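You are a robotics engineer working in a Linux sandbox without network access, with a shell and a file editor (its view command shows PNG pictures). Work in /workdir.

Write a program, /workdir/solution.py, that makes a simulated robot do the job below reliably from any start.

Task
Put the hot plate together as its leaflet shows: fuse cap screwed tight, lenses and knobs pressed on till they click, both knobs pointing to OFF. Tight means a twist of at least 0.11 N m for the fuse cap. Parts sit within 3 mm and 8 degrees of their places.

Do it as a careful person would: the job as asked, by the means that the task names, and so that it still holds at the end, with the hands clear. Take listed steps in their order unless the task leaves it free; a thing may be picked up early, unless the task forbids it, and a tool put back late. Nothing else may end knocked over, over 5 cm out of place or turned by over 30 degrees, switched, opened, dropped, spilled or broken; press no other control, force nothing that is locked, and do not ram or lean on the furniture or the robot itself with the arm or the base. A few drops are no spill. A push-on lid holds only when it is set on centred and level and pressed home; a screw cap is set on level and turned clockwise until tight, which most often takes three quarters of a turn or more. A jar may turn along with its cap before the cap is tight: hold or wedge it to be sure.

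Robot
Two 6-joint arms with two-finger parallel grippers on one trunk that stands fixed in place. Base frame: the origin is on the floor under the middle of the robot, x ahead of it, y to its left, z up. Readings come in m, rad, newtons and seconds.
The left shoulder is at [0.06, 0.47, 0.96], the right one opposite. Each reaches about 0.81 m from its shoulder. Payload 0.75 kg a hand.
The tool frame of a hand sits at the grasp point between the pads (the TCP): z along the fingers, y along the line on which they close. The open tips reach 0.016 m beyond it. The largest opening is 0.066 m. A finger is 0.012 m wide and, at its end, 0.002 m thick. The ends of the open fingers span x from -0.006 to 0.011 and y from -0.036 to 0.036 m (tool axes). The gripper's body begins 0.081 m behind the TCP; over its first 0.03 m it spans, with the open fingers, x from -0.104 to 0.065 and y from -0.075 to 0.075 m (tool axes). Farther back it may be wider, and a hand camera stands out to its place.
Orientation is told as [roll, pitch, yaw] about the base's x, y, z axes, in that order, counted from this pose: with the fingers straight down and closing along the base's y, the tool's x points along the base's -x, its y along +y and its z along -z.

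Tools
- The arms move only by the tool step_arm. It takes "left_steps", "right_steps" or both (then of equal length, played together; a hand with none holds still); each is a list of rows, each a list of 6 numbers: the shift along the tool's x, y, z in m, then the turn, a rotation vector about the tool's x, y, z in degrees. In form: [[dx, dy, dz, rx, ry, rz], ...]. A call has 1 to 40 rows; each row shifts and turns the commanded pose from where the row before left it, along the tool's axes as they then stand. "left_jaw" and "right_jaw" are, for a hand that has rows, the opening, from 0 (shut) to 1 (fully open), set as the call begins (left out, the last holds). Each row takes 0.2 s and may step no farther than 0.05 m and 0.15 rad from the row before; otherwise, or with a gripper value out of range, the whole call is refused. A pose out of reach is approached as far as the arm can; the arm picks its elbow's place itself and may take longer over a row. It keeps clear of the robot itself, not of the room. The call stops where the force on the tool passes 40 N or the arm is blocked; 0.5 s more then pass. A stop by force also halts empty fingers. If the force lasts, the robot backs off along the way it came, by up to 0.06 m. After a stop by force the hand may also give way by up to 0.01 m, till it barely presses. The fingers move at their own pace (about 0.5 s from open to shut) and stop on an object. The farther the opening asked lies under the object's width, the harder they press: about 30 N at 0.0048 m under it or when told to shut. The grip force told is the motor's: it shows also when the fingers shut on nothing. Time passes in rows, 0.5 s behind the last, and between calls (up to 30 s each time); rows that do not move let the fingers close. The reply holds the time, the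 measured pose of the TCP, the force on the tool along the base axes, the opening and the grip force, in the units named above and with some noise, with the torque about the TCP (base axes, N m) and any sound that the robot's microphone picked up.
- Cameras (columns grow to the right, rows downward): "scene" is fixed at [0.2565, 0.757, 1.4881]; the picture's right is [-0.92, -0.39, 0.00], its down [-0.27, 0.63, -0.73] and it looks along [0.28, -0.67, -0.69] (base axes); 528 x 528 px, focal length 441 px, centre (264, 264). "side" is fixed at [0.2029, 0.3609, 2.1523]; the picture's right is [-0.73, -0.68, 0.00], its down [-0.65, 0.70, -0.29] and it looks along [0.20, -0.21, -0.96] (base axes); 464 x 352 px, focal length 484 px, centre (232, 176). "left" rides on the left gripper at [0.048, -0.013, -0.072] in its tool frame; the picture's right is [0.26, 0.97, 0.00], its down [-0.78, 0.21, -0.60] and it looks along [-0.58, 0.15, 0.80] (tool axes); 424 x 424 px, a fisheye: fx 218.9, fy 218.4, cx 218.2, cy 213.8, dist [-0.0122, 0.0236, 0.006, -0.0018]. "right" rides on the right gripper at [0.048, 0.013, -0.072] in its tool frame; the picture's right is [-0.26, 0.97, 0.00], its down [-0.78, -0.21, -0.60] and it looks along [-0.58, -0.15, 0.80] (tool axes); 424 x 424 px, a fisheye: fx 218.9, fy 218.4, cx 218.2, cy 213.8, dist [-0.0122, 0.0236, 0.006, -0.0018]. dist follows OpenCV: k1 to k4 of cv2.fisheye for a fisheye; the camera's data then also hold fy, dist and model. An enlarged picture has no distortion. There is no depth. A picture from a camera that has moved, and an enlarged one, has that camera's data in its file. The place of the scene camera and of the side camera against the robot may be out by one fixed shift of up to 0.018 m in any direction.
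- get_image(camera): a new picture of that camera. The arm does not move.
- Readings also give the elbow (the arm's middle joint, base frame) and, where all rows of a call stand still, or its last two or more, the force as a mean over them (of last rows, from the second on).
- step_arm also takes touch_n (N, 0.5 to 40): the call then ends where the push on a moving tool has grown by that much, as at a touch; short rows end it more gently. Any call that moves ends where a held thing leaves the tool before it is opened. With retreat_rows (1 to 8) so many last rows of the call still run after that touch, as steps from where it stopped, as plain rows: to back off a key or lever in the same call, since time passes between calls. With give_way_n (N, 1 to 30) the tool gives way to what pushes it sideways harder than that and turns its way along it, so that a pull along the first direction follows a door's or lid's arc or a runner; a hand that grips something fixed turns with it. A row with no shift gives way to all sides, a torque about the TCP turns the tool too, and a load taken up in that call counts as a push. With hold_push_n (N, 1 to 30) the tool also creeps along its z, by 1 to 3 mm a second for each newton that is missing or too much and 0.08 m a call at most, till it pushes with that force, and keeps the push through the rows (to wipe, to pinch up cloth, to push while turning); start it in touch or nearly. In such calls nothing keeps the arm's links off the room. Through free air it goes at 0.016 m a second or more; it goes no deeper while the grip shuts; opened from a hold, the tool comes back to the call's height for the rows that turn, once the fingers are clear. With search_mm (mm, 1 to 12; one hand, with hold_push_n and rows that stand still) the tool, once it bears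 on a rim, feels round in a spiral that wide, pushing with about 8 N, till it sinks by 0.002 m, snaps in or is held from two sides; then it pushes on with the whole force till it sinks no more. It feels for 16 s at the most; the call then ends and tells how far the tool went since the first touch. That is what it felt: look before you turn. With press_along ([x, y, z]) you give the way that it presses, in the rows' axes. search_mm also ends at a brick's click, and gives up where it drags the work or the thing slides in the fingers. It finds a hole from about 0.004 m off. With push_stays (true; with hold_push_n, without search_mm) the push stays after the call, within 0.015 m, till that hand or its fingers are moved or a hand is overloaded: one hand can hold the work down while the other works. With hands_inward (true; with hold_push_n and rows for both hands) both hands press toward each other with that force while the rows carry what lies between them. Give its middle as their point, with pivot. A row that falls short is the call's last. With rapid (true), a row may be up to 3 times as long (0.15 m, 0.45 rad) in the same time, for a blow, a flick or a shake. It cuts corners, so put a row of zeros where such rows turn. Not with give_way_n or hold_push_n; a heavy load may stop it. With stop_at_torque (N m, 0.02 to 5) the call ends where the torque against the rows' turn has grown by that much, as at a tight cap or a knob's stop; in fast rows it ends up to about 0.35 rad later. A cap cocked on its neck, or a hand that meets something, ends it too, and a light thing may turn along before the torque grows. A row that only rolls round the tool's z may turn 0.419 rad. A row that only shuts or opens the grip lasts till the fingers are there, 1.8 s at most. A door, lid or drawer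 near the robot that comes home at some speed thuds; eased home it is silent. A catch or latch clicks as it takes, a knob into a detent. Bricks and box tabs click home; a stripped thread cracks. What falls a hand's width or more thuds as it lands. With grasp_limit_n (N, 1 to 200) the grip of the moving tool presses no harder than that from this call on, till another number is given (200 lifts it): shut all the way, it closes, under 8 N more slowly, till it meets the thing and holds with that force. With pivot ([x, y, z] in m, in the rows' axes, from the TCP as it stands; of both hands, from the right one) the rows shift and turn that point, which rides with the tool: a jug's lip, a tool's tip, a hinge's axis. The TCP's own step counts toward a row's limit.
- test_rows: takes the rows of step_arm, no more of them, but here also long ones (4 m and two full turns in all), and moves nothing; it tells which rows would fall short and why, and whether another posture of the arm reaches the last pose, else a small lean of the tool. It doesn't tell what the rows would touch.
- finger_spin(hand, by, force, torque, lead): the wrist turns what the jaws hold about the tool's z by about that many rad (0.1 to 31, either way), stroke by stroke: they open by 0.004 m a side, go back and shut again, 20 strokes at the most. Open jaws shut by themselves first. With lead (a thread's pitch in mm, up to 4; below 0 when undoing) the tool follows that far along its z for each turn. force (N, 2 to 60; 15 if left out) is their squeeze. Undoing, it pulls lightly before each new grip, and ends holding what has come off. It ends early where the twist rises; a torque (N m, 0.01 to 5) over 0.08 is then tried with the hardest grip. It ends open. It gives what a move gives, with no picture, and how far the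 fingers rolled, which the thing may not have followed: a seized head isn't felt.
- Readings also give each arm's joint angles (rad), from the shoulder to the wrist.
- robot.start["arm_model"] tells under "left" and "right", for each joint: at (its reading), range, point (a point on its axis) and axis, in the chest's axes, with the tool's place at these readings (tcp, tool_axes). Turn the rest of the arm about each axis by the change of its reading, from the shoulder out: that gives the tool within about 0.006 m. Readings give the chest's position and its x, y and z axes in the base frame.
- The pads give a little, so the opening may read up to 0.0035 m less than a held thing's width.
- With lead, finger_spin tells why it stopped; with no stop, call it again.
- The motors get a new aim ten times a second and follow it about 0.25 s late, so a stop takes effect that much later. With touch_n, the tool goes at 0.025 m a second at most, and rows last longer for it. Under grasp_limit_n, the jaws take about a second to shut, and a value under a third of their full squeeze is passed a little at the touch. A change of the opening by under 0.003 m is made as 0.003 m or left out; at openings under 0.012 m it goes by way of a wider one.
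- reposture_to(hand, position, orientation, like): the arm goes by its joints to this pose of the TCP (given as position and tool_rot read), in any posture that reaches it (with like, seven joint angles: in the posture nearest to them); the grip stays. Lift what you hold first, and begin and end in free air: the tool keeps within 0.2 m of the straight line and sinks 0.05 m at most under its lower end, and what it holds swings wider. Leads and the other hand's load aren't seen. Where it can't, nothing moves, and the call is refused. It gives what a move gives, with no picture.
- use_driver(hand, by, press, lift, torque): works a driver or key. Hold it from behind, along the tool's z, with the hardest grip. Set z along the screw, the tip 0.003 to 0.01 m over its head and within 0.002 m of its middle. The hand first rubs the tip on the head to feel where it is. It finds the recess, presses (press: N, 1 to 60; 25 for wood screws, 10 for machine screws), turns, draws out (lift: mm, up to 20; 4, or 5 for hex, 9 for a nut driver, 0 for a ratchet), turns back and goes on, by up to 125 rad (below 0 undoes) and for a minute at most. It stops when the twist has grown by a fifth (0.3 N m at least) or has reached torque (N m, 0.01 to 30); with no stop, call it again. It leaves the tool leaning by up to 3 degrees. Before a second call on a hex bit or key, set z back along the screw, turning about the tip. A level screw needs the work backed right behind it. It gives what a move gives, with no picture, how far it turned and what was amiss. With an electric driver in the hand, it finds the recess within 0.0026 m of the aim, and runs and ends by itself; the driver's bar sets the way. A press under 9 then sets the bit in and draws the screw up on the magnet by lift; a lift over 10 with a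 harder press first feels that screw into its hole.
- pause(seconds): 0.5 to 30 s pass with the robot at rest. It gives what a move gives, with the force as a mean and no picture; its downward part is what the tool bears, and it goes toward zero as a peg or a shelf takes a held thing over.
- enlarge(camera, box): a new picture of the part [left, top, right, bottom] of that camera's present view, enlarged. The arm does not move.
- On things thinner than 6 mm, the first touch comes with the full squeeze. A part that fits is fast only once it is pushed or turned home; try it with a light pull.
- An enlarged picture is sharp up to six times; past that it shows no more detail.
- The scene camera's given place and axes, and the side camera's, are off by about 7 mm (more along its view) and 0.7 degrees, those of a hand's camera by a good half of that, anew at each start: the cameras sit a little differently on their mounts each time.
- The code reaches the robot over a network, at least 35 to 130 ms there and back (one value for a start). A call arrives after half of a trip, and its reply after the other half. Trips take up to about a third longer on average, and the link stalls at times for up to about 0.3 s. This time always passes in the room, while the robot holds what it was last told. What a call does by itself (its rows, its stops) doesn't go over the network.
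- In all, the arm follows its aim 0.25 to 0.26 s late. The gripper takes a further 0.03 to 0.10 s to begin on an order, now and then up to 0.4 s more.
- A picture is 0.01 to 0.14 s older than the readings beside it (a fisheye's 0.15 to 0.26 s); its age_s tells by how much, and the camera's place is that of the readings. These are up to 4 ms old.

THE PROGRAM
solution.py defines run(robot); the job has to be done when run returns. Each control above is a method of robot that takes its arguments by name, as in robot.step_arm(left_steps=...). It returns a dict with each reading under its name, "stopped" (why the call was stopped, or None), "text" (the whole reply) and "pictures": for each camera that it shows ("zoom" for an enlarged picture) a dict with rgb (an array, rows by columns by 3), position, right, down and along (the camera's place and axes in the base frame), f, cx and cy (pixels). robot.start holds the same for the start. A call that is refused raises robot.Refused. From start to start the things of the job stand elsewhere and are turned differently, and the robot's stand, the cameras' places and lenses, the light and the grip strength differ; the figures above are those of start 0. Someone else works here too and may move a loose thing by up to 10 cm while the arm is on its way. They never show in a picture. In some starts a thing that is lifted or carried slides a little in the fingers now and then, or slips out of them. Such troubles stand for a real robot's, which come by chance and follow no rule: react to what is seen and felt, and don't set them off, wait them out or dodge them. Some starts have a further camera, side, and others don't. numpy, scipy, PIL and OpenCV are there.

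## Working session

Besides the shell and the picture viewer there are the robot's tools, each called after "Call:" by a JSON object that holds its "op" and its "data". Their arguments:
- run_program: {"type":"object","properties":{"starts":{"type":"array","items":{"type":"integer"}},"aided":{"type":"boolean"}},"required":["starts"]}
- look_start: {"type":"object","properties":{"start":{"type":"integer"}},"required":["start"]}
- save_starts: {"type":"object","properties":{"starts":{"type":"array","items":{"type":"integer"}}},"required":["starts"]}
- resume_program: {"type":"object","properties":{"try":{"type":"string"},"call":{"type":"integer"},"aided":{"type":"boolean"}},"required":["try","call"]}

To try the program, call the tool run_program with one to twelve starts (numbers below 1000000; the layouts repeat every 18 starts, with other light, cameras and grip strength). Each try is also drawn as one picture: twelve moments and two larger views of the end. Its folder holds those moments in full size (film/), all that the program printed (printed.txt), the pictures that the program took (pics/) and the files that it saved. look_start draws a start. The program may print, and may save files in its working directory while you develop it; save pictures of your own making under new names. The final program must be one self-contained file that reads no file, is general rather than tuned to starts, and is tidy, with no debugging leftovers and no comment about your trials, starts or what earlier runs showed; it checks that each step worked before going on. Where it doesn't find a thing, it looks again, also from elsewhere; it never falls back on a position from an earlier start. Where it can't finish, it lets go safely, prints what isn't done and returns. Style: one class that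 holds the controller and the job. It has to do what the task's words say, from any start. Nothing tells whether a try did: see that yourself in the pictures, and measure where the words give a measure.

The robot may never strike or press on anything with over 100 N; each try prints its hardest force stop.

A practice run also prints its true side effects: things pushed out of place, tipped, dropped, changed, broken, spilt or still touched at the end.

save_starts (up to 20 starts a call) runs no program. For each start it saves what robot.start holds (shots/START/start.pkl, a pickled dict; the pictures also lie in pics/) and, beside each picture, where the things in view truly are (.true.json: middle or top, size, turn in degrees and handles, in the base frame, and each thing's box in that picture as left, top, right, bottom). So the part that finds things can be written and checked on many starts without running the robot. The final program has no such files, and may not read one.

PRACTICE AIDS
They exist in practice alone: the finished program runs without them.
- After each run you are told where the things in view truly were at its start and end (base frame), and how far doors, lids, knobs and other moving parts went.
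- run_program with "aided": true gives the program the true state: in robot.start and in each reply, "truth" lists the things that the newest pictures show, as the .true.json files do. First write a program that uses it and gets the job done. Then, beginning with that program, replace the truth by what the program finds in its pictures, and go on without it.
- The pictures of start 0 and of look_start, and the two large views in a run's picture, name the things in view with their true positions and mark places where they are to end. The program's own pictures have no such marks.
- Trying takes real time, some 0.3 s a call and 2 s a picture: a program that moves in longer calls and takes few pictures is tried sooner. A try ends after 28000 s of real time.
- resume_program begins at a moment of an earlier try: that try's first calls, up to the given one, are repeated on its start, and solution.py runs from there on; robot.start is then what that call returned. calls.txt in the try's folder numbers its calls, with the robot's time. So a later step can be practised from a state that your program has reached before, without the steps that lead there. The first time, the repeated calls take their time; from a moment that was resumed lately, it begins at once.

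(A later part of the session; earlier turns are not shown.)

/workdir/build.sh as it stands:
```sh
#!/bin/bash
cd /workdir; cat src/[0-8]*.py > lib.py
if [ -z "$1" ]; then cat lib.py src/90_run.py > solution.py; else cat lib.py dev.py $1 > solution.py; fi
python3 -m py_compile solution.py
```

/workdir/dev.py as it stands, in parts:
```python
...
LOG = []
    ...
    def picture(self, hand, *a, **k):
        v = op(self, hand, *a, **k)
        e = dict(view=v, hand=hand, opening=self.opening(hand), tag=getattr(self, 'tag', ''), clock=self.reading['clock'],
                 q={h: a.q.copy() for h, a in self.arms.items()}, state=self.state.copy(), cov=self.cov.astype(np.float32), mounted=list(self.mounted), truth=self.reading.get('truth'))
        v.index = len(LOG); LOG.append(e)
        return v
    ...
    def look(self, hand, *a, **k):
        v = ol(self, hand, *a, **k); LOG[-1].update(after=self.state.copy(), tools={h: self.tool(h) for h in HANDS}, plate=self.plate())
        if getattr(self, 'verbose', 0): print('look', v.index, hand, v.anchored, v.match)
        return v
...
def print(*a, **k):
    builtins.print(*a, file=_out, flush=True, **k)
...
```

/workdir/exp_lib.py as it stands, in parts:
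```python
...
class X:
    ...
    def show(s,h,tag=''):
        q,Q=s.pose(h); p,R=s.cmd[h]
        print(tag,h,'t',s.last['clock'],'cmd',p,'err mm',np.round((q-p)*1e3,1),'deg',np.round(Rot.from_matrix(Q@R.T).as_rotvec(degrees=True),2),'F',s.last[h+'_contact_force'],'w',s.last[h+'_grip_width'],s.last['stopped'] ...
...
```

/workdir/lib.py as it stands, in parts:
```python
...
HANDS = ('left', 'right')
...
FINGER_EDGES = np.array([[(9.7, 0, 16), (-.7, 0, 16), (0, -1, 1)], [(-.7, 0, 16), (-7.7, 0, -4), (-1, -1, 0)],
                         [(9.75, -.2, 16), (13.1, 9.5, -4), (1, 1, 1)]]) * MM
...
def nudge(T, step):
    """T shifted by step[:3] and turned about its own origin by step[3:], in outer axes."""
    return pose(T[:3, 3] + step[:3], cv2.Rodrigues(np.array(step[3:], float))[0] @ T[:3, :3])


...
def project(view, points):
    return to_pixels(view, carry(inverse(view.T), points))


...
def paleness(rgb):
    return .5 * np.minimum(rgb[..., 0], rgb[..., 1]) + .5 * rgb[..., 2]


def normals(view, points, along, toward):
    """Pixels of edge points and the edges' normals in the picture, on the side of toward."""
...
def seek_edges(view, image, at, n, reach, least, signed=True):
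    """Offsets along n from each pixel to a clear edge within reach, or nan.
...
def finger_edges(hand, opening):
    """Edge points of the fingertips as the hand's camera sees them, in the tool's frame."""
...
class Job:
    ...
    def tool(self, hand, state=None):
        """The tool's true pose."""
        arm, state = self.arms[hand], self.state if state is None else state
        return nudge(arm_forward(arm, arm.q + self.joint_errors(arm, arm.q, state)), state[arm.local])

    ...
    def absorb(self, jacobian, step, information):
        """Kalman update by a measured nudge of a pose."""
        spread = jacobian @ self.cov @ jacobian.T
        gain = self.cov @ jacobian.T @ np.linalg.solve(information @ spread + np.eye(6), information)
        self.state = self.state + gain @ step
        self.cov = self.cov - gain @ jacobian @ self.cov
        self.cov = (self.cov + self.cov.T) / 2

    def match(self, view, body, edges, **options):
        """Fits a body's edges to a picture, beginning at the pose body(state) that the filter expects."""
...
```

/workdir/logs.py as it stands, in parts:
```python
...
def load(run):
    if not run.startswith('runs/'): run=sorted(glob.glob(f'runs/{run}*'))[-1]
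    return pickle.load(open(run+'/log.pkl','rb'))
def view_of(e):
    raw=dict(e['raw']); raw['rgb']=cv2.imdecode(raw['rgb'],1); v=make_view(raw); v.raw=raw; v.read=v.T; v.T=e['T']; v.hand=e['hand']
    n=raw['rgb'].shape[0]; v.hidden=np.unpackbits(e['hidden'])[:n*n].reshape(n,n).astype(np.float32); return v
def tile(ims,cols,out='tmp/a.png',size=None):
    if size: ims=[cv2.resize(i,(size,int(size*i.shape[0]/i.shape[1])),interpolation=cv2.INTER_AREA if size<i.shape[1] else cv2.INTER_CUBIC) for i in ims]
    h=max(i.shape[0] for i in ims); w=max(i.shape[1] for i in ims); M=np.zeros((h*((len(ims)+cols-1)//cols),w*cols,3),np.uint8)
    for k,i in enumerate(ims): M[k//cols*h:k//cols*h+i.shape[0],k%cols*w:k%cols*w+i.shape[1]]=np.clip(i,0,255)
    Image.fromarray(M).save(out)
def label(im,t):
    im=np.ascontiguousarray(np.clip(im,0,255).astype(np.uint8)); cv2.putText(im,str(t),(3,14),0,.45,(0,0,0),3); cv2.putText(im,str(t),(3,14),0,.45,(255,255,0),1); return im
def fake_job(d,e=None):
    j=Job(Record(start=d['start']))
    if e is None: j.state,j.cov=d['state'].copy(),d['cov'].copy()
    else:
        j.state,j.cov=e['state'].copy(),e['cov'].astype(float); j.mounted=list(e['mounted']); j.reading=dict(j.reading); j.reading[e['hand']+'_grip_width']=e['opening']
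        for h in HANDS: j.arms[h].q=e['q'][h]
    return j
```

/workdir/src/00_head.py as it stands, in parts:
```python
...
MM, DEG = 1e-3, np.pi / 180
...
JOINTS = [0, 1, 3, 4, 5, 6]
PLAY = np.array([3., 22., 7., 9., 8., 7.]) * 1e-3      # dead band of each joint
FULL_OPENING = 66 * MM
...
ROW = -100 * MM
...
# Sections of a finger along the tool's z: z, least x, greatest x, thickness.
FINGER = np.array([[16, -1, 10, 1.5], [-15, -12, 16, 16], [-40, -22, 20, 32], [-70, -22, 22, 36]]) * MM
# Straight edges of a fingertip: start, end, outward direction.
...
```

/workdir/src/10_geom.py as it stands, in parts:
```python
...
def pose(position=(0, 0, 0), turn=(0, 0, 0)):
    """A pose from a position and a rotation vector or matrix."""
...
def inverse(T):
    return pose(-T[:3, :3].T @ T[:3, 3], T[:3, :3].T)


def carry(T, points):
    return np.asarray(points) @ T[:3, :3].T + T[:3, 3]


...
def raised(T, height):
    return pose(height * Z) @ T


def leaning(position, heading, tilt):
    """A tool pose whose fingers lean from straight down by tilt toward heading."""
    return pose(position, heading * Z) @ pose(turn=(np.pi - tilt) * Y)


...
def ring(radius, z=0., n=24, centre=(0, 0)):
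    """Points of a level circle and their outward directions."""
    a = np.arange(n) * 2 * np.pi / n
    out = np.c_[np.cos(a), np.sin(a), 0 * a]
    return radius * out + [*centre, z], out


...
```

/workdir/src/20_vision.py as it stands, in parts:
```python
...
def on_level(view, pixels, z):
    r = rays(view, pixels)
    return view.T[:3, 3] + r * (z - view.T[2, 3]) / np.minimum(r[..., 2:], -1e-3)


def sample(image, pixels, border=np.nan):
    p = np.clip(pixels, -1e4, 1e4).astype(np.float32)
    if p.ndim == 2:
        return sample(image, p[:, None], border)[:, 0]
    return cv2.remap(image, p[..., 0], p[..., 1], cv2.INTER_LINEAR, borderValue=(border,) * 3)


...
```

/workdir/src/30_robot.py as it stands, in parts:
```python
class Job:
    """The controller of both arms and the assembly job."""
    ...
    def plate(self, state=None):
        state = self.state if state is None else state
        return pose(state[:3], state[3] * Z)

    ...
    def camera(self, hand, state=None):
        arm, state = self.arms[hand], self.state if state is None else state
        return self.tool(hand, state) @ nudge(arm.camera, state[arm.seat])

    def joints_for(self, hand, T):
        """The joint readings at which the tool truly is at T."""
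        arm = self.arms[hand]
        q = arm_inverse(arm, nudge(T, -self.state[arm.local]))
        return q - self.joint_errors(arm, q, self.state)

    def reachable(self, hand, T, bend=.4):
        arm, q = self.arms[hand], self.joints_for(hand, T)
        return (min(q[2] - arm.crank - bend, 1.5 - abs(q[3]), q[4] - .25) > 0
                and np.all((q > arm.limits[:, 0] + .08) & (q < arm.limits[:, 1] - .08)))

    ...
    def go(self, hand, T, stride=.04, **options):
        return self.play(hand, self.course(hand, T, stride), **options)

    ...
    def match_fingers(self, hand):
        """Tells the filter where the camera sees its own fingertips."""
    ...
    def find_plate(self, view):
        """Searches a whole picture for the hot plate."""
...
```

View /workdir/tmp/a.png

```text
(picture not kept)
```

```bash
cd /workdir; cat > t2.py <<'E'
from logs import *
import lib
from scipy.optimize import least_squares
S=[]
for r in sys.argv[1:]:
    d=load(r)
    for h in HANDS:
        es=[e for e in d['log'] if e['tag']=='tips' and e['hand']==h and e['opening']>.01 and 'dist' not in e['raw']]
        j=fake_job(d,es[0]); a=j.arms[h]; vs=[(view_of(e),e['opening']) for e in es]
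        for v,w in vs: v.hidden=0*v.hidden; v.pale=paleness(v.rgb)
        prior=j.state[a.seat].copy(); L=np.linalg.cholesky(np.linalg.inv(j.cov[a.seat,a.seat])).T
        v,w=[x for x in vs if abs(x[1]-.033)<.002][0]
        lib.FINGER_EDGES[1,1,1]=.002
        j.absorb(*j.match(v,lambda s:j.tool(h,s),finger_edges(h,w),coarse=True,least=15,finest=3.).update)
        S.append(Record(h=h,cam=a.camera,seat=j.state[a.seat].copy(),prior=prior,L=L,vs=vs))
E0=lib.FINGER_EDGES.copy()
def setp(p):
    E=E0.copy(); E[0,0,0]+=p[0]; E[0,1,0]-=p[0]; E[1,0,0]-=p[0]; E[1,1,:2]+=p[1:3]; E[2,0,1]+=p[3]; E[2,0,0]+=p[0]; E[2,1,:2]+=p[4:6]; E[:,:2,1]+=p[6]; lib.FINGER_EDGES=E
p=np.zeros(7)
for reach in (14,10,6,4,3,2,2):
    obs=[]; setp(p)
    for s in S:
        for v,w in s.vs:
            v.T=nudge(s.cam,s.seat); at,n=normals(v,*finger_edges(s.h,w)); f=seek_edges(v,v.pale,at,n,reach,20); obs.append((at+np.nan_to_num(f+.18)[:,None]*n,n,np.isfinite(f)))
    def res(x):
        out=[];k=0; setp(x[:7])
        for i,s in enumerate(S):
            for v,w in s.vs:
                v.T=nudge(s.cam,x[7+6*i:13+6*i]); m,n,ok=obs[k];k+=1; out.append(np.sum((project(v,finger_edges(s.h,w)[0])-m)*n,1)[ok])
        return np.r_[np.concatenate(out),np.concatenate([s.L@(x[7+6*i:13+6*i]-s.prior) for i,s in enumerate(S)])*.3,x[:7]*100]
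    r=least_squares(res,np.r_[p,np.concatenate([s.seat for s in S])],loss='cauchy',f_scale=max(.5,reach/4),x_scale='jac',max_nfev=12); p=r.x[:7]
    for i,s in enumerate(S): s.seat=r.x[7+6*i:13+6*i]
setp(p); print(lib.FINGER_EDGES[:,:2]*1e3,np.median(abs(r.fun)),np.percentile(abs(r.fun),90),len(r.fun))
for s in S: print(s.h,s.prior*1e3,(s.seat-s.prior)*1e3)
E
python3 t2.py runs/006_start14 runs/006_start1
```

```text
[[[ 9.395 -0.105 16.   ]
  [-0.395 -0.105 16.   ]]

 [[-0.395 -0.105 16.   ]
  [-7.459  1.897 -4.   ]]

 [[ 9.445  2.011 16.   ]
  [13.472 10.945 -4.   ]]] 0.12182665556267228 0.30757125462040497 750
left [-7.186  4.338  1.374 -6.236 -5.558 -0.384] [-0.33   0.506 -2.952  0.768  0.153  2.554]
right [ 0.076  0.133  1.784 -5.717  1.955 -0.757] [ 0.684 -1.835 -0.773  0.597 -0.182 -8.105]
left [-0.38  -0.641 -0.221  5.067 -6.652  0.376] [ 1.689  0.249  0.17   0.492 -0.264 10.67 ]
right [ 2.409 -6.236 -2.216 -2.79  -4.6    0.323] [-0.005  0.032 -1.54   3.37  -0.35  -1.818]
```

```bash
cd /workdir; python3 - <<'E'
s=open('src/00_head.py').read()
s=s[:s.index('FINGER = np')]+'''FINGER = np.array([[16, -.5, 9.5, 2], [-15, -11, 16, 16], [-40, -17, 20, 32], [-70, -17, 22, 36]]) * MM
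# Straight edges of a fingertip: start, end, outward direction.
FINGER_EDGES = np.array([[(9.4, 0, 16), (-.4, 0, 16), (0, -1, 1)], [(-.4, 0, 16), (-7.45, 2, -4), (-1, -1, 0)],
                         [(9.45, 2.1, 16), (13.5, 11.05, -4), (1, 1, 1)]]) * MM
'''
s=s.replace("PLAY = np.array([3., 22., 7., 9., 8., 7.])","PLAY = np.array([3., 22., 7., 3., 4., 4.])")
open('src/00_head.py','w').write(s)
E
cat >> dev.py <<'E'
TRUTH = {}
def _truth():
    ot = Job.take_reading
    def take_reading(self, reply):
        ot(self, reply); note_truth(reply)
    Job.take_reading = take_reading
_truth()
def note_truth(reply):
    t = reply.get('truth')
    if t:
        t = t['things'] if isinstance(t, dict) else t
        for n in {x['name'] for x in t}:
            new = [x for x in t if x['name'] == n]
            if len(new) >= len(TRUTH.get(n, [])): TRUTH[n] = new
def truth(j, name, k=0, fresh=False):
    """(foot position in the filter's frame, yaw, tilt)"""
    if fresh: note_truth(j.robot.get_image(camera='scene'))
    if not TRUTH: note_truth(j.robot.start)
    P = TRUTH['hot plate'][0]; x = sorted(TRUTH[name], key=lambda x: -x['centre'][1])[k]
    o = np.array([P['centre'][0], P['centre'][1], .812])
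    return carry(j.plate(), np.array([x['centre'][0], x['centre'][1], x['foot_top_z'][0]]) - o), (x['yaw'] + 90) * DEG + j.state[3], x['tilt'], x
SIDE = dict(left=1, right=-1)
def park(j, h): j.go(h, leaning([.33, .47 * SIDE[h], 1.02], 0, 0))
def bearing(j, h, p): d = np.asarray(p) - j.arms[h].shoulder; return np.arctan2(d[1], d[0])
def survey(j, hands=HANDS, full=True):
    note_truth(j.robot.start)
    for h in HANDS[::-1]:
        if h != hands[0]: park(j, h)
    for h in hands:
        s = SIDE[h]
        j.go(h, leaning([.40, .14 * s, 1.05], -25 * DEG * s, 15 * DEG), rest=1); j.tag = 'first'
        if h == hands[0]: print('plate', j.find_plate(j.picture(h)), j.state[:4])
        else: j.look(h)
        j.tag = 'survey'; P = j.plate()
        for x, y, z, hd, tl in ((-.2, .1, .13, 5, 15), (-.2, .3, .16, 0, 15), (-.06, .3, .16, -20, 25), (-.1, .16, .12, -80, 20)):
            j.go(h, P @ leaning([x, y * s, z], hd * DEG * s, tl * DEG), rest=1); j.look(h)
        j.go(h, P @ leaning([-.09, .05 * s, .045], -45 * s * DEG, 25 * DEG), rest=1, opening=.033); j.look(h); j.tag = 'tips'
        a = j.arms[h]; b = j.state[a.seat].copy(); print(h, 'fingers', j.match_fingers(h), b * 1e3, j.state[a.seat] * 1e3)
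        j.go(h, raised(j.tool(h), .1), opening=.066)
        if h != hands[-1]: park(j, h)
    j.tag = ''
E
cat > e3.py <<'E'
def shot(j, h, p, tilt, ahead, radius, tag, dh=0, anchor=True):
    T = leaning(p, bearing(j, h, p) + dh * DEG, tilt * DEG) @ pose([0, 0, -ahead])
    if not j.reachable(h, T, .3): print('unreachable', tag); return
    up = lambda T: raised(T, max(0, j.state[2] + .08 - T[2, 3]))
    j.go(h, up(j.tool(h))); j.go(h, up(T)); j.go(h, T, rest=2); j.tag = tag + ' wide'; j.look(h)
    j.tag = tag; j.look(h, p, radius); LOG[-1]['target'] = p
def body(j):
    survey(j); P = j.plate(); h = 'right'
    def part(n, k=0):
        p, _, _, x = truth(j, n, k); return p + x['size'][2] / 2 * Z
    for tilt, ahead in ((5, .06), (48, .065)):
        for n, k, r in (('red lamp lens', 1, .016), ('green lamp lens', 0, .016), ('fuse cap', 0, .022), ('control knob', 1, .028), ('cartridge fuse', 0, .032)):
            shot(j, h, part(n, k), tilt, ahead, r, f'{n} {tilt}', 20 if tilt > 20 else 0)
    for tilt, ahead in ((10, .06), (50, .06)):
        for n, y in (('post', -.168), ('shaft', -.104), ('holder', .022)):
            shot(j, h, carry(P, [ROW, y, .006]), tilt, ahead, .016, f'{n} {tilt}')
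    for tilt, ahead in ((5, .12), (45, .14)):
        shot(j, h, part('small chrome bowl'), tilt, ahead, .08, f'bowl {tilt}')
    for tilt, ahead in ((20, .14), (50, .14)):
        shot(j, h, part('small heating element'), tilt, ahead, .09, f'element {tilt}')
    j.go(h, raised(j.tool(h), .1)); park(j, h); h = 'left'
    for tilt, ahead, dh in ((20, .14, 0), (45, .16, -40)):
        shot(j, h, part('large heating element'), tilt, ahead, .1, f'lelement {tilt}', dh)
    shot(j, h, carry(P, [.107, .096, 0]), 45, .12, .03, 'socket')
    shot(j, h, carry(P, [ROW, .096, .006]), 10, .06, .016, 'shaft l')
E
./build.sh e3.py
```

```text
(no output)
```

Call:
{"op": "run_program", "data": {"starts": [14], "aided": true}}

```text
start 14: the program ran to its end; ended at 96 s after 102 calls; force stops 0; side effects: none; picture: runs/008_start14/film.png
truly, at the start (base frame, m): large chrome bowl middle [0.43, 0.32, 0.768], turned -90.0 degrees; large heating element middle [0.608, 0.32, 0.77], turned -90.0 degrees; small chrome bowl middle [0.425, -0.33, 0.768], turned -179.0 degrees; small heating element middle [0.62, -0.295, 0.77], turned -177.0 degrees; cartridge fuse middle [0.377, 0.025, 0.776], turned -90.0 degrees; control knob middle [0.391, 0.2, 0.763], turned -11.0 degrees; control knob middle [0.363, -0.214, 0.763], turned 4.0 degrees; red lamp lens middle [0.389, -0.006, 0.76], turned -151.0 degrees; red lamp lens middle [0.324, -0.117, 0.748], turned -28.0 degrees; green lamp lens middle [0.328, -0.325, 0.748], turned 162.0 degrees; fuse cap middle [0.396, -0.151, 0.764], turned -105.0 degrees; hot plate middle [0.562, 0.005, 0.788], turned -90.0 degrees; hot plate parts board middle [0.525, 0.005, 0.755], turned -90.0 degrees; bamboo tray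 middle [0.5, -0.57, 0.755], turned -90.0 degrees; scouring salt tub middle [0.705, -0.45, 0.773], turned -90.0 degrees
truly, at the end (base frame, m): large chrome bowl middle [0.43, 0.32, 0.768], turned -90.0 degrees; large heating element middle [0.608, 0.32, 0.77], turned -90.0 degrees; small chrome bowl middle [0.425, -0.33, 0.768], turned -179.0 degrees; small heating element middle [0.62, -0.295, 0.77], turned -177.0 degrees; cartridge fuse middle [0.377, 0.025, 0.776], turned -90.0 degrees; control knob middle [0.391, 0.2, 0.763], turned -11.0 degrees; control knob middle [0.363, -0.214, 0.763], turned 4.0 degrees; red lamp lens middle [0.389, -0.006, 0.76], turned -151.0 degrees; red lamp lens middle [0.324, -0.117, 0.748], turned -28.0 degrees; green lamp lens middle [0.328, -0.325, 0.748], turned 162.0 degrees; fuse cap middle [0.396, -0.151, 0.764], turned -105.0 degrees; hot plate middle [0.562, 0.005, 0.788], turned -90.0 degrees; hot plate parts board middle [0.525, 0.005, 0.755], turned -90.0 degrees; bamboo tray middle [0.5, -0.57, 0.755], turned -90.0 degrees; hot plate leaflet middle [0.832, 0.205, 0.873], turned -93.0 degrees; scouring salt tub middle [0.705, -0.45, 0.773], turned -90.0 degrees
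```

```bash
cd /workdir; cat runs/008_start14/out.txt; cat > show.py <<'E'
# show.py run cols size filter...   (filter: substring of tag, or index ranges a-b)
from logs import *
d=load(sys.argv[1]); cols,size=int(sys.argv[2]),int(sys.argv[3]); F=sys.argv[4:]
def want(k,e):
    for f in F:
        if f=='zooms' and 'dist' not in e['raw']: return True
        if f[0].isdigit():
            a=f.split('-')
            if int(a[0])<=k<=int(a[-1]): return True
        elif f in e['tag']: return True
ims=[]
for k,e in enumerate(d['log']):
    if want(k,e):
        im=view_of(e).raw['rgb'].copy()
        for pts,col in e.get('marks',[]):
            for u in pts:
                if np.all(abs(u)<2000): cv2.circle(im,tuple(np.round(u*16).astype(int)),14,col,-1,cv2.LINE_AA,shift=4)
        ims.append(label(cv2.resize(im,(size,size),interpolation=cv2.INTER_AREA if size<424 else cv2.INTER_CUBIC),f"{k} {e['hand'][0]} {e['tag']}"))
tile(ims,cols)
E
python3 show.py 008_start14 5 380 zooms
```

```text
plate True [ 0.545 -0.004  0.808 -0.036]
left fingers True [-6.841  4.021  1.058 -8.5   -2.924 -0.749] [-7.505  4.326 -2.346 -8.4   -2.966 -2.135]
right fingers True [ 0.287  0.237 -0.855 -3.972  2.321 -1.092] [ 0.931 -1.343  0.273 -4.056  2.56  -5.499]
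unreachable red lamp lens 48
unreachable green lamp lens 48
unreachable fuse cap 48
unreachable control knob 48
unreachable cartridge fuse 48
unreachable post 50
unreachable shaft 50
unreachable holder 50
unreachable bowl 45
unreachable element 50
```

View /workdir/tmp/a.png

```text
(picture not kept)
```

```bash
cd /workdir
cat > meas.py <<'E'
from logs import *
from scipy.optimize import least_squares
d=load('runs/008_start14'); L=d['log']
def getv(k):
    e=L[k]; v=view_of(e); j=fake_job(d,e); j.state=e['after']; v.T=j.camera(v.hand); v.hidden=0*v.hidden; return v,j,e
ims=[]
def fit(k,z0,circles,px):
    # circles: r,z,(a0,a1) angle range about direction to camera, fixed z?; px: pixel (380 scale) of centre of circle 0
    v,j,e=getv(k); P=j.plate(); v.T=inverse(P)@v.T
    c=on_level(v,np.array(px)*424/380,z0+circles[0][1]*MM); x=np.r_[c[:2]/MM,np.array([q[:2] for q in circles]).ravel()]; x0=x.copy()
    b=np.arctan2(*(v.T[:3,3]-c)[1::-1])
    def mod(x):
        out=[]
        for i,q in enumerate(circles):
            a=b+np.linspace(*q[2],40)*DEG; o=np.c_[np.cos(a),np.sin(a),0*a]; out.append((o*x[2+2*i]*MM+[x[0]*MM,x[1]*MM,z0+x[3+2*i]*MM],np.cross(o,Z),o))
        return [np.vstack(c) for c in zip(*out)]
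    for reach in (8,6,4,3,2,2):
        at,n=normals(v,*mod(x)); f=seek_edges(v,v.rgb,at,n,reach,3,False); ok=np.isfinite(f); m=at+np.nan_to_num(f)[:,None]*n
        w=np.r_[0,0,np.array([[.1,100 if len(q)>3 else .1] for q in circles]).ravel()]
        r=least_squares(lambda x:np.r_[np.sum((project(v,mod(x)[0])-m)*n,1)[ok],(x-x0)*w],x,loss='soft_l1',f_scale=.5); x=r.x
    print(e['tag'],x[:2],x[2:].reshape(-1,2).round(2).tolist(),np.median(abs(r.fun)).round(2))
    im=(255*(v.raw['rgb']/255.)**.7).astype(np.uint8)
    for u in project(v,mod(x)[0]): cv2.circle(im,tuple(np.round(u*16).astype(int)),12,(0,255,255),-1,shift=4)
    ims.append(im)
A=(0,351);F=(-70,70);B=(110,250)
if __name__=='__main__':
  fit(15,-.072,[(8,16,A,1),(5.3,16,A,1),(4.3,15,B),(8,4,F)],(185,240))
  fit(17,-.072,[(8,12,A),(8,0,F,1)],(197,231))
  fit(19,-.060,[(13,24.5,A),(13,0,F,1)],(193,251))
  fit(21,-.060,[(11.5,22,A,1),(17.5,2,(-100,100)),(13.5,3,F)],(193,247))
  fit(23,-.060,[(5,47.5,A),(10.5,12,(-120,120)),(10.5,0,F,1),(6,12,(-100,-50))],(190,276))
  fit(25,0,[(12,0,A,1),(4,0,F,1),(2.3,12,A),(4,8.5,(70,110))],(192,181))
  fit(27,0,[(2.1,12,A,1),(3,11,A),(3,0,F,1)],(194,232))
  fit(41,0,[(2.1,12,A,1),(3,11,A),(3,0,F,1)],(197,232))
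  fit(29,0,[(9.5,8,A),(9.5,0,F,1),(6.8,8,A),(5.8,7,B)],(194,217))
  fit(31,-.060,[(64,31,A),(11,1,A,1),(37,1,A,1),(47,12,A),(59,31,A)],(191,210))
  tile(ims,5,size=380)
E
python3 meas.py
```

```text
red lamp lens 5 [-236.423 -122.024] [[7.99, 16.0], [5.35, 16.0], [4.53, 15.18], [7.98, 2.37]] 0.16
green lamp lens 5 [-232.957 -329.172] [[8.04, 13.43], [8.09, -0.0]] 0.12
fuse cap 5 [-164.704 -155.286] [[13.44, 23.94], [13.45, 0.0]] 0.19
control knob 5 [-197.207 -218.115] [[12.56, 22.0], [17.85, -0.09], [14.19, 4.65]] 0.41
cartridge fuse 5 [-183.749   20.294] [[5.0, 46.76], [11.05, 13.58], [11.14, -0.0], [6.44, 13.56]] 0.14
post 10 [ -99.993 -167.932] [[11.98, -0.0], [3.96, 0.0], [2.24, 9.91], [4.12, 6.3]] 0.24
shaft 10 [ -99.98  -103.916] [[2.23, 12.0], [2.92, 10.94], [3.34, -0.0]] 0.41
shaft l [-99.888  95.71 ] [[2.23, 12.0], [2.91, 10.82], [3.05, -0.0]] 0.14
holder 10 [-100.135   22.156] [[9.0, 7.94], [8.99, -0.0], [6.46, 8.01], [5.65, 7.15]] 0.13
bowl 5 [-151.685 -336.238] [[63.55, 34.23], [10.63, 1.0], [36.86, 1.0], [45.53, 18.81], [59.47, 31.14]] 0.63
```

View /workdir/tmp/a.png

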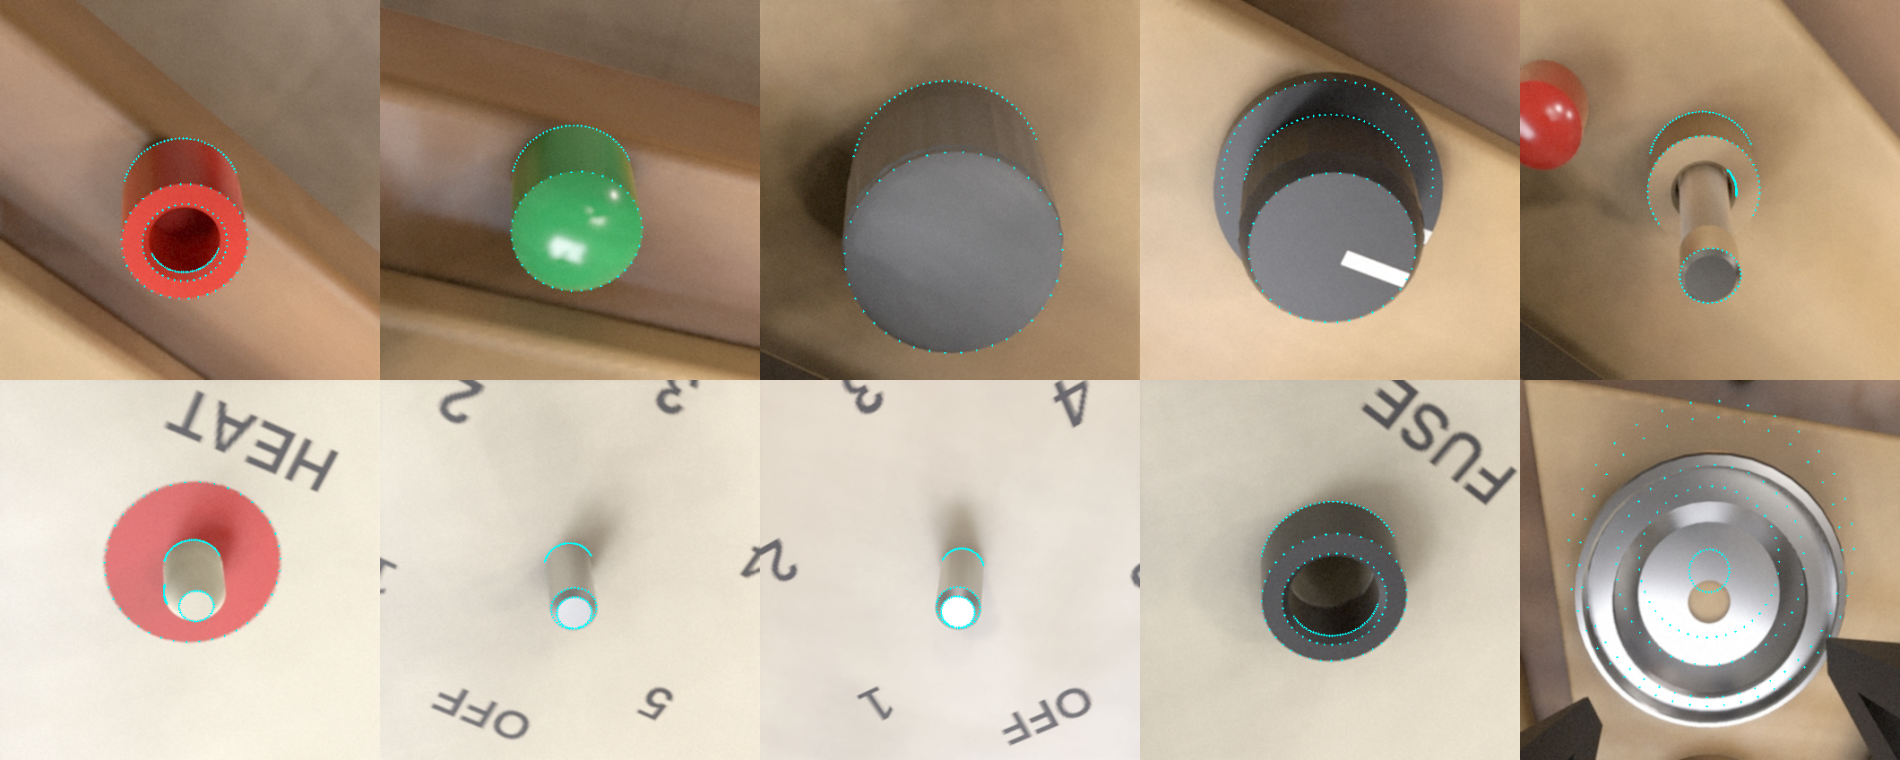

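```bash
cd /workdir; cat > meas2.py <<'E'
from meas import *
def over(k,c,circles,z0=-.06,S=2):
    v,j,e=getv(k); v.T=inverse(j.plate())@v.T
    im=cv2.resize((255*(v.raw['rgb']/255.)**.7).astype(np.uint8),None,fx=S,fy=S,interpolation=cv2.INTER_CUBIC)
    for r,z in circles:
        for u in project(v,ring(r*MM,z0+z*MM,40,np.array(c)*MM)[0]): cv2.circle(im,tuple(np.round((u*S+(S-1)/2)*16).astype(int)),20,(0,255,255),-1,shift=4)
    ims.append(im)
def ortho(k,c,z,half=.1,n=848):
    v,j,e=getv(k); v.T=inverse(j.plate())@v.T
    y,x=np.meshgrid(np.linspace(half,-half,n),np.linspace(half,-half,n))
    im=sample(v.raw['rgb'],project(v,np.stack([x+c[0]*MM,y+c[1]*MM,0*x+z],-1)),0); im=(255*(im/255.)**.7).astype(np.uint8)
    for r in range(10,100,10): cv2.circle(im,(n//2,n//2),int(r*MM/half*n/2),(0,255,255),1)
    ims.append(im)
if __name__=='__main__':
  over(31,(-135.8,-334.5),[(64.5,28),(59,32),(11,1),(37,1),(47,12)])
  ortho(35,(608-562+1.2-22,315.3),-.06+.020,.11)
  tile(ims,2)
E
python3 meas2.py
```

```text
(no output)
```

View /workdir/tmp/a.png

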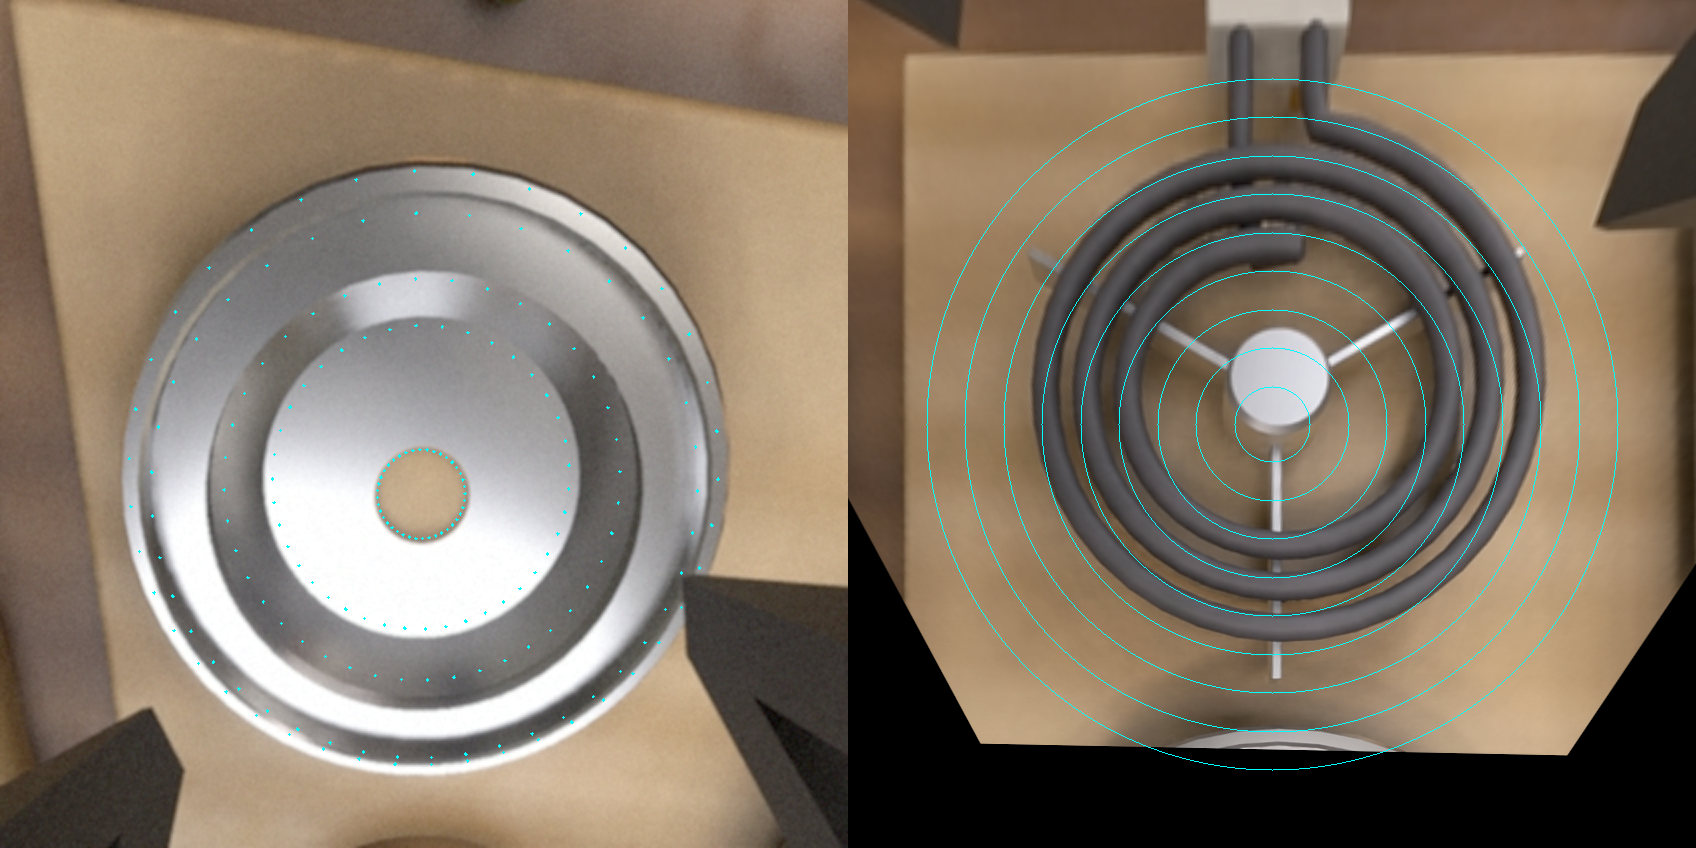

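```bash
cd /workdir; python3 - <<'E'
from meas import *
v,j,e=getv(31); v.T=inverse(j.plate())@v.T
px=project(v,np.array([-.1358,-.3345,-.059]))*380/424
print(v.T[:3,3])
fit(31,-.060,[(11.5,1,A,1),(39,1,A),(50.5,19,A),(59,20,(130,230)),(59.5,27,A),(64.5,31,A)],px)
tile(ims,1,size=848)
E
cat > e4.py <<'E'
def shot(j, h, p, heading, tilt, ahead, radius, tag, roll=0, rise=0):
    T = leaning(p + rise * Z, heading * DEG, tilt * DEG) @ pose([0, 0, -ahead], roll * DEG * Z)
    print(tag, j.joints_for(h, T), T[:3, 3])
    if not j.reachable(h, T, .3): print('unreachable', tag); return
    up = lambda T: raised(T, max(0, j.state[2] + .1 - T[2, 3]))
    j.go(h, up(j.tool(h))); j.go(h, up(T)); j.go(h, T, rest=2); j.tag = tag + ' wide'; j.look(h)
    j.tag = tag; j.look(h, p, radius); LOG[-1]['target'] = p
def body(j):
    survey(j); P = j.plate(); h = 'right'
    def part(n, k=0):
        p, _, _, x = truth(j, n, k); return p + x['size'][2] / 2 * Z
    e = part('small heating element'); b = part('small chrome bowl')
    for hd, tl, ah, roll in ((15, 5, .12, 0), (80, 40, .14, 0), (-70, 35, .14, 0), (-130, 10, .13, 0), (15, 25, .1, 90), (15, 25, .1, -90)):
        shot(j, h, e, hd, tl, ah, .085, f'element {hd} {tl} {roll}', roll)
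    shot(j, h, e + [.065, 0, 0], 75, 45, .14, .04, 'plug', 0)
    for hd, tl, ah in ((100, 45, .14), (-60, 45, .14)):
        shot(j, h, b, hd, tl, ah, .075, f'bowl {hd} {tl}')
    shot(j, h, part('control knob', 1), 110, 45, .08, .026, 'knob')
    shot(j, h, part('fuse cap'), 115, 45, .08, .026, 'cap')
    j.go(h, raised(j.tool(h), .1)); park(j, h); h = 'left'
    e = part('large heating element')
    for hd, tl, ah, roll in ((-15, 5, .14, 0), (-80, 40, .16, 0), (-15, 25, .12, 90), (-15, 25, .12, -90)):
        shot(j, h, e, hd, tl, ah, .095, f'lelement {hd} {tl} {roll}', roll)
    shot(j, h, part('large chrome bowl'), -15, 5, .14, .085, 'lbowl')
    shot(j, h, part('large chrome bowl'), -95, 45, .16, .085, 'lbowl side')
    j.go(h, raised(j.tool(h), .1)); park(j, h)
    print(j.arms[h].limits)
E
./build.sh e4.py
```

```text
[-0.205 -0.35   0.142]
bowl 5 [-135.458 -334.223] [[11.93, 1.0], [39.24, 1.56], [49.71, 22.28], [61.43, 19.29], [61.88, 18.53], [65.44, 30.88]] 0.13
```

Call:
{"op": "run_program", "data": {"starts": [9], "aided": true}}

```text
start 9: the program ran to its end; ended at 146 s after 119 calls; force stops 0; side effects: none; picture: runs/009_start9/film.png
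truly, at the start (base frame, m): large chrome bowl middle [0.38, 0.37, 0.768], turned -90.0 degrees; large heating element middle [0.558, 0.37, 0.77], turned -90.0 degrees; small chrome bowl middle [0.379, -0.282, 0.768], turned 120.0 degrees; small heating element middle [0.558, -0.26, 0.77], turned -90.0 degrees; cartridge fuse middle [0.327, 0.075, 0.776], turned -90.0 degrees; control knob middle [0.304, 0.155, 0.763], turned -80.0 degrees; control knob middle [0.307, -0.126, 0.763], turned 87.0 degrees; red lamp lens middle [0.3, 0.099, 0.76], turned -77.0 degrees; red lamp lens middle [0.351, 0.15, 0.76], turned 171.0 degrees; green lamp lens middle [0.327, -0.07, 0.76], turned -90.0 degrees; fuse cap middle [0.343, 0.019, 0.764], turned 32.0 degrees; hot plate middle [0.512, 0.055, 0.788], turned -90.0 degrees; hot plate parts board middle [0.475, 0.055, 0.755], turned -90.0 degrees; hot plate leaflet middle [0.777, 0.237, 0.873], turned -88.0 degrees
truly, at the end (base frame, m): large chrome bowl middle [0.38, 0.37, 0.768], turned -90.0 degrees; large heating element middle [0.558, 0.37, 0.77], turned -90.0 degrees; small chrome bowl middle [0.379, -0.282, 0.768], turned 120.0 degrees; small heating element middle [0.558, -0.26, 0.77], turned -90.0 degrees; cartridge fuse middle [0.327, 0.075, 0.776], turned -90.0 degrees; control knob middle [0.304, 0.155, 0.763], turned -80.0 degrees; control knob middle [0.307, -0.126, 0.763], turned 87.0 degrees; red lamp lens middle [0.3, 0.099, 0.76], turned -77.0 degrees; red lamp lens middle [0.351, 0.15, 0.76], turned 171.0 degrees; green lamp lens middle [0.327, -0.07, 0.76], turned -90.0 degrees; fuse cap middle [0.343, 0.019, 0.764], turned 32.0 degrees; bamboo tray middle [0.45, -0.52, 0.755], turned -90.0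 degrees; folded teal t-shirt middle [0.485, 0.585, 0.771], turned -89.0 degrees; folded teal t-shirt middle [0.495, 0.589, 0.75], turned -91.0 degrees; palm brush middle [0.655, -0.47, 0.771], turned -90.0 degrees; scouring salt tub middle [0.655, -0.4, 0.773], turned -90.0 degrees
```

```bash
cd /workdir; cat runs/009_start9/out.txt; python3 show.py 009_start9 4 424 zooms
```

```text
plate True [0.519 0.062 0.817 0.018]
left fingers True [-0.354  1.41   0.046 -2.003  5.876  0.737] [ 1.785  1.462  2.881 -2.013  5.134 -1.182]
right fingers True [ -4.848  -3.062  -4.321   5.327 -10.367   1.576] [ -2.746  -2.826  -2.501   6.193 -10.748   1.959]
element 15 5 0 [ 0.434  0.589  1.28  -0.069  1.139  0.079] [ 0.537 -0.271  0.889]
element 80 40 0 [ 0.006  0.516  1.621  0.766  1.015 -1.933] [ 0.532 -0.357  0.877]
element -70 35 0 [ 0.776  0.924  0.799 -0.618  1.616  1.923] [ 0.52  -0.193  0.884]
element -130 10 0 [ 0.476  0.963  0.567 -0.13   1.719  2.642] [ 0.562 -0.251  0.897]
element 15 25 90 [ 0.472  0.365  1.835 -0.208  0.469  1.806] [ 0.507 -0.279  0.86 ]
element 15 25 -90 [ 0.47   0.364  1.838 -0.206  0.468 -1.34 ] [ 0.507 -0.279  0.86 ]
plug [-0.027  0.669  1.418  0.85   1.035 -1.896] [ 0.587 -0.364  0.868]
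bowl 100 45 [-0.115  0.321  2.066  0.746  1.155 -2.435] [ 0.385 -0.384  0.866]
bowl -60 45 [ 1.16   0.514  1.717 -0.685  1.402  2.371] [ 0.319 -0.201  0.866]
knob [ 0.506  0.437  2.105  1.081  0.842 -2.401] [ 0.32  -0.182  0.818]
cap [ 0.737  0.719  1.518  0.945  0.904 -2.005] [ 0.364 -0.035  0.82 ]
lelement -15 5 0 [ 0.177  0.496  1.368  0.037  1.221 -0.016] [0.55  0.366 0.908]
lelement -80 40 0 [-0.285  0.556  1.49   0.771  1.292 -1.908] [0.544 0.464 0.891]
lelement -15 25 90 [ 0.161  0.258  1.939  0.095  0.543 -1.647] [0.513 0.376 0.877]
lelement -15 25 -90 [0.161 0.257 1.938 0.097 0.545 1.492] [0.513 0.376 0.877]
lbowl [ 0.284 -0.022  2.139  0.026  0.97   0.097] [0.372 0.369 0.906]
lbowl side [-0.437  0.331  1.981  0.726  1.37  -2.371] [0.394 0.479 0.88 ]
[[-3.054  3.054]
 [-1.815  1.222]
 [ 0.035  3.107]
 [-3.054  3.054]
 [-1.833  2.199]
 [-3.054  3.054]]
```

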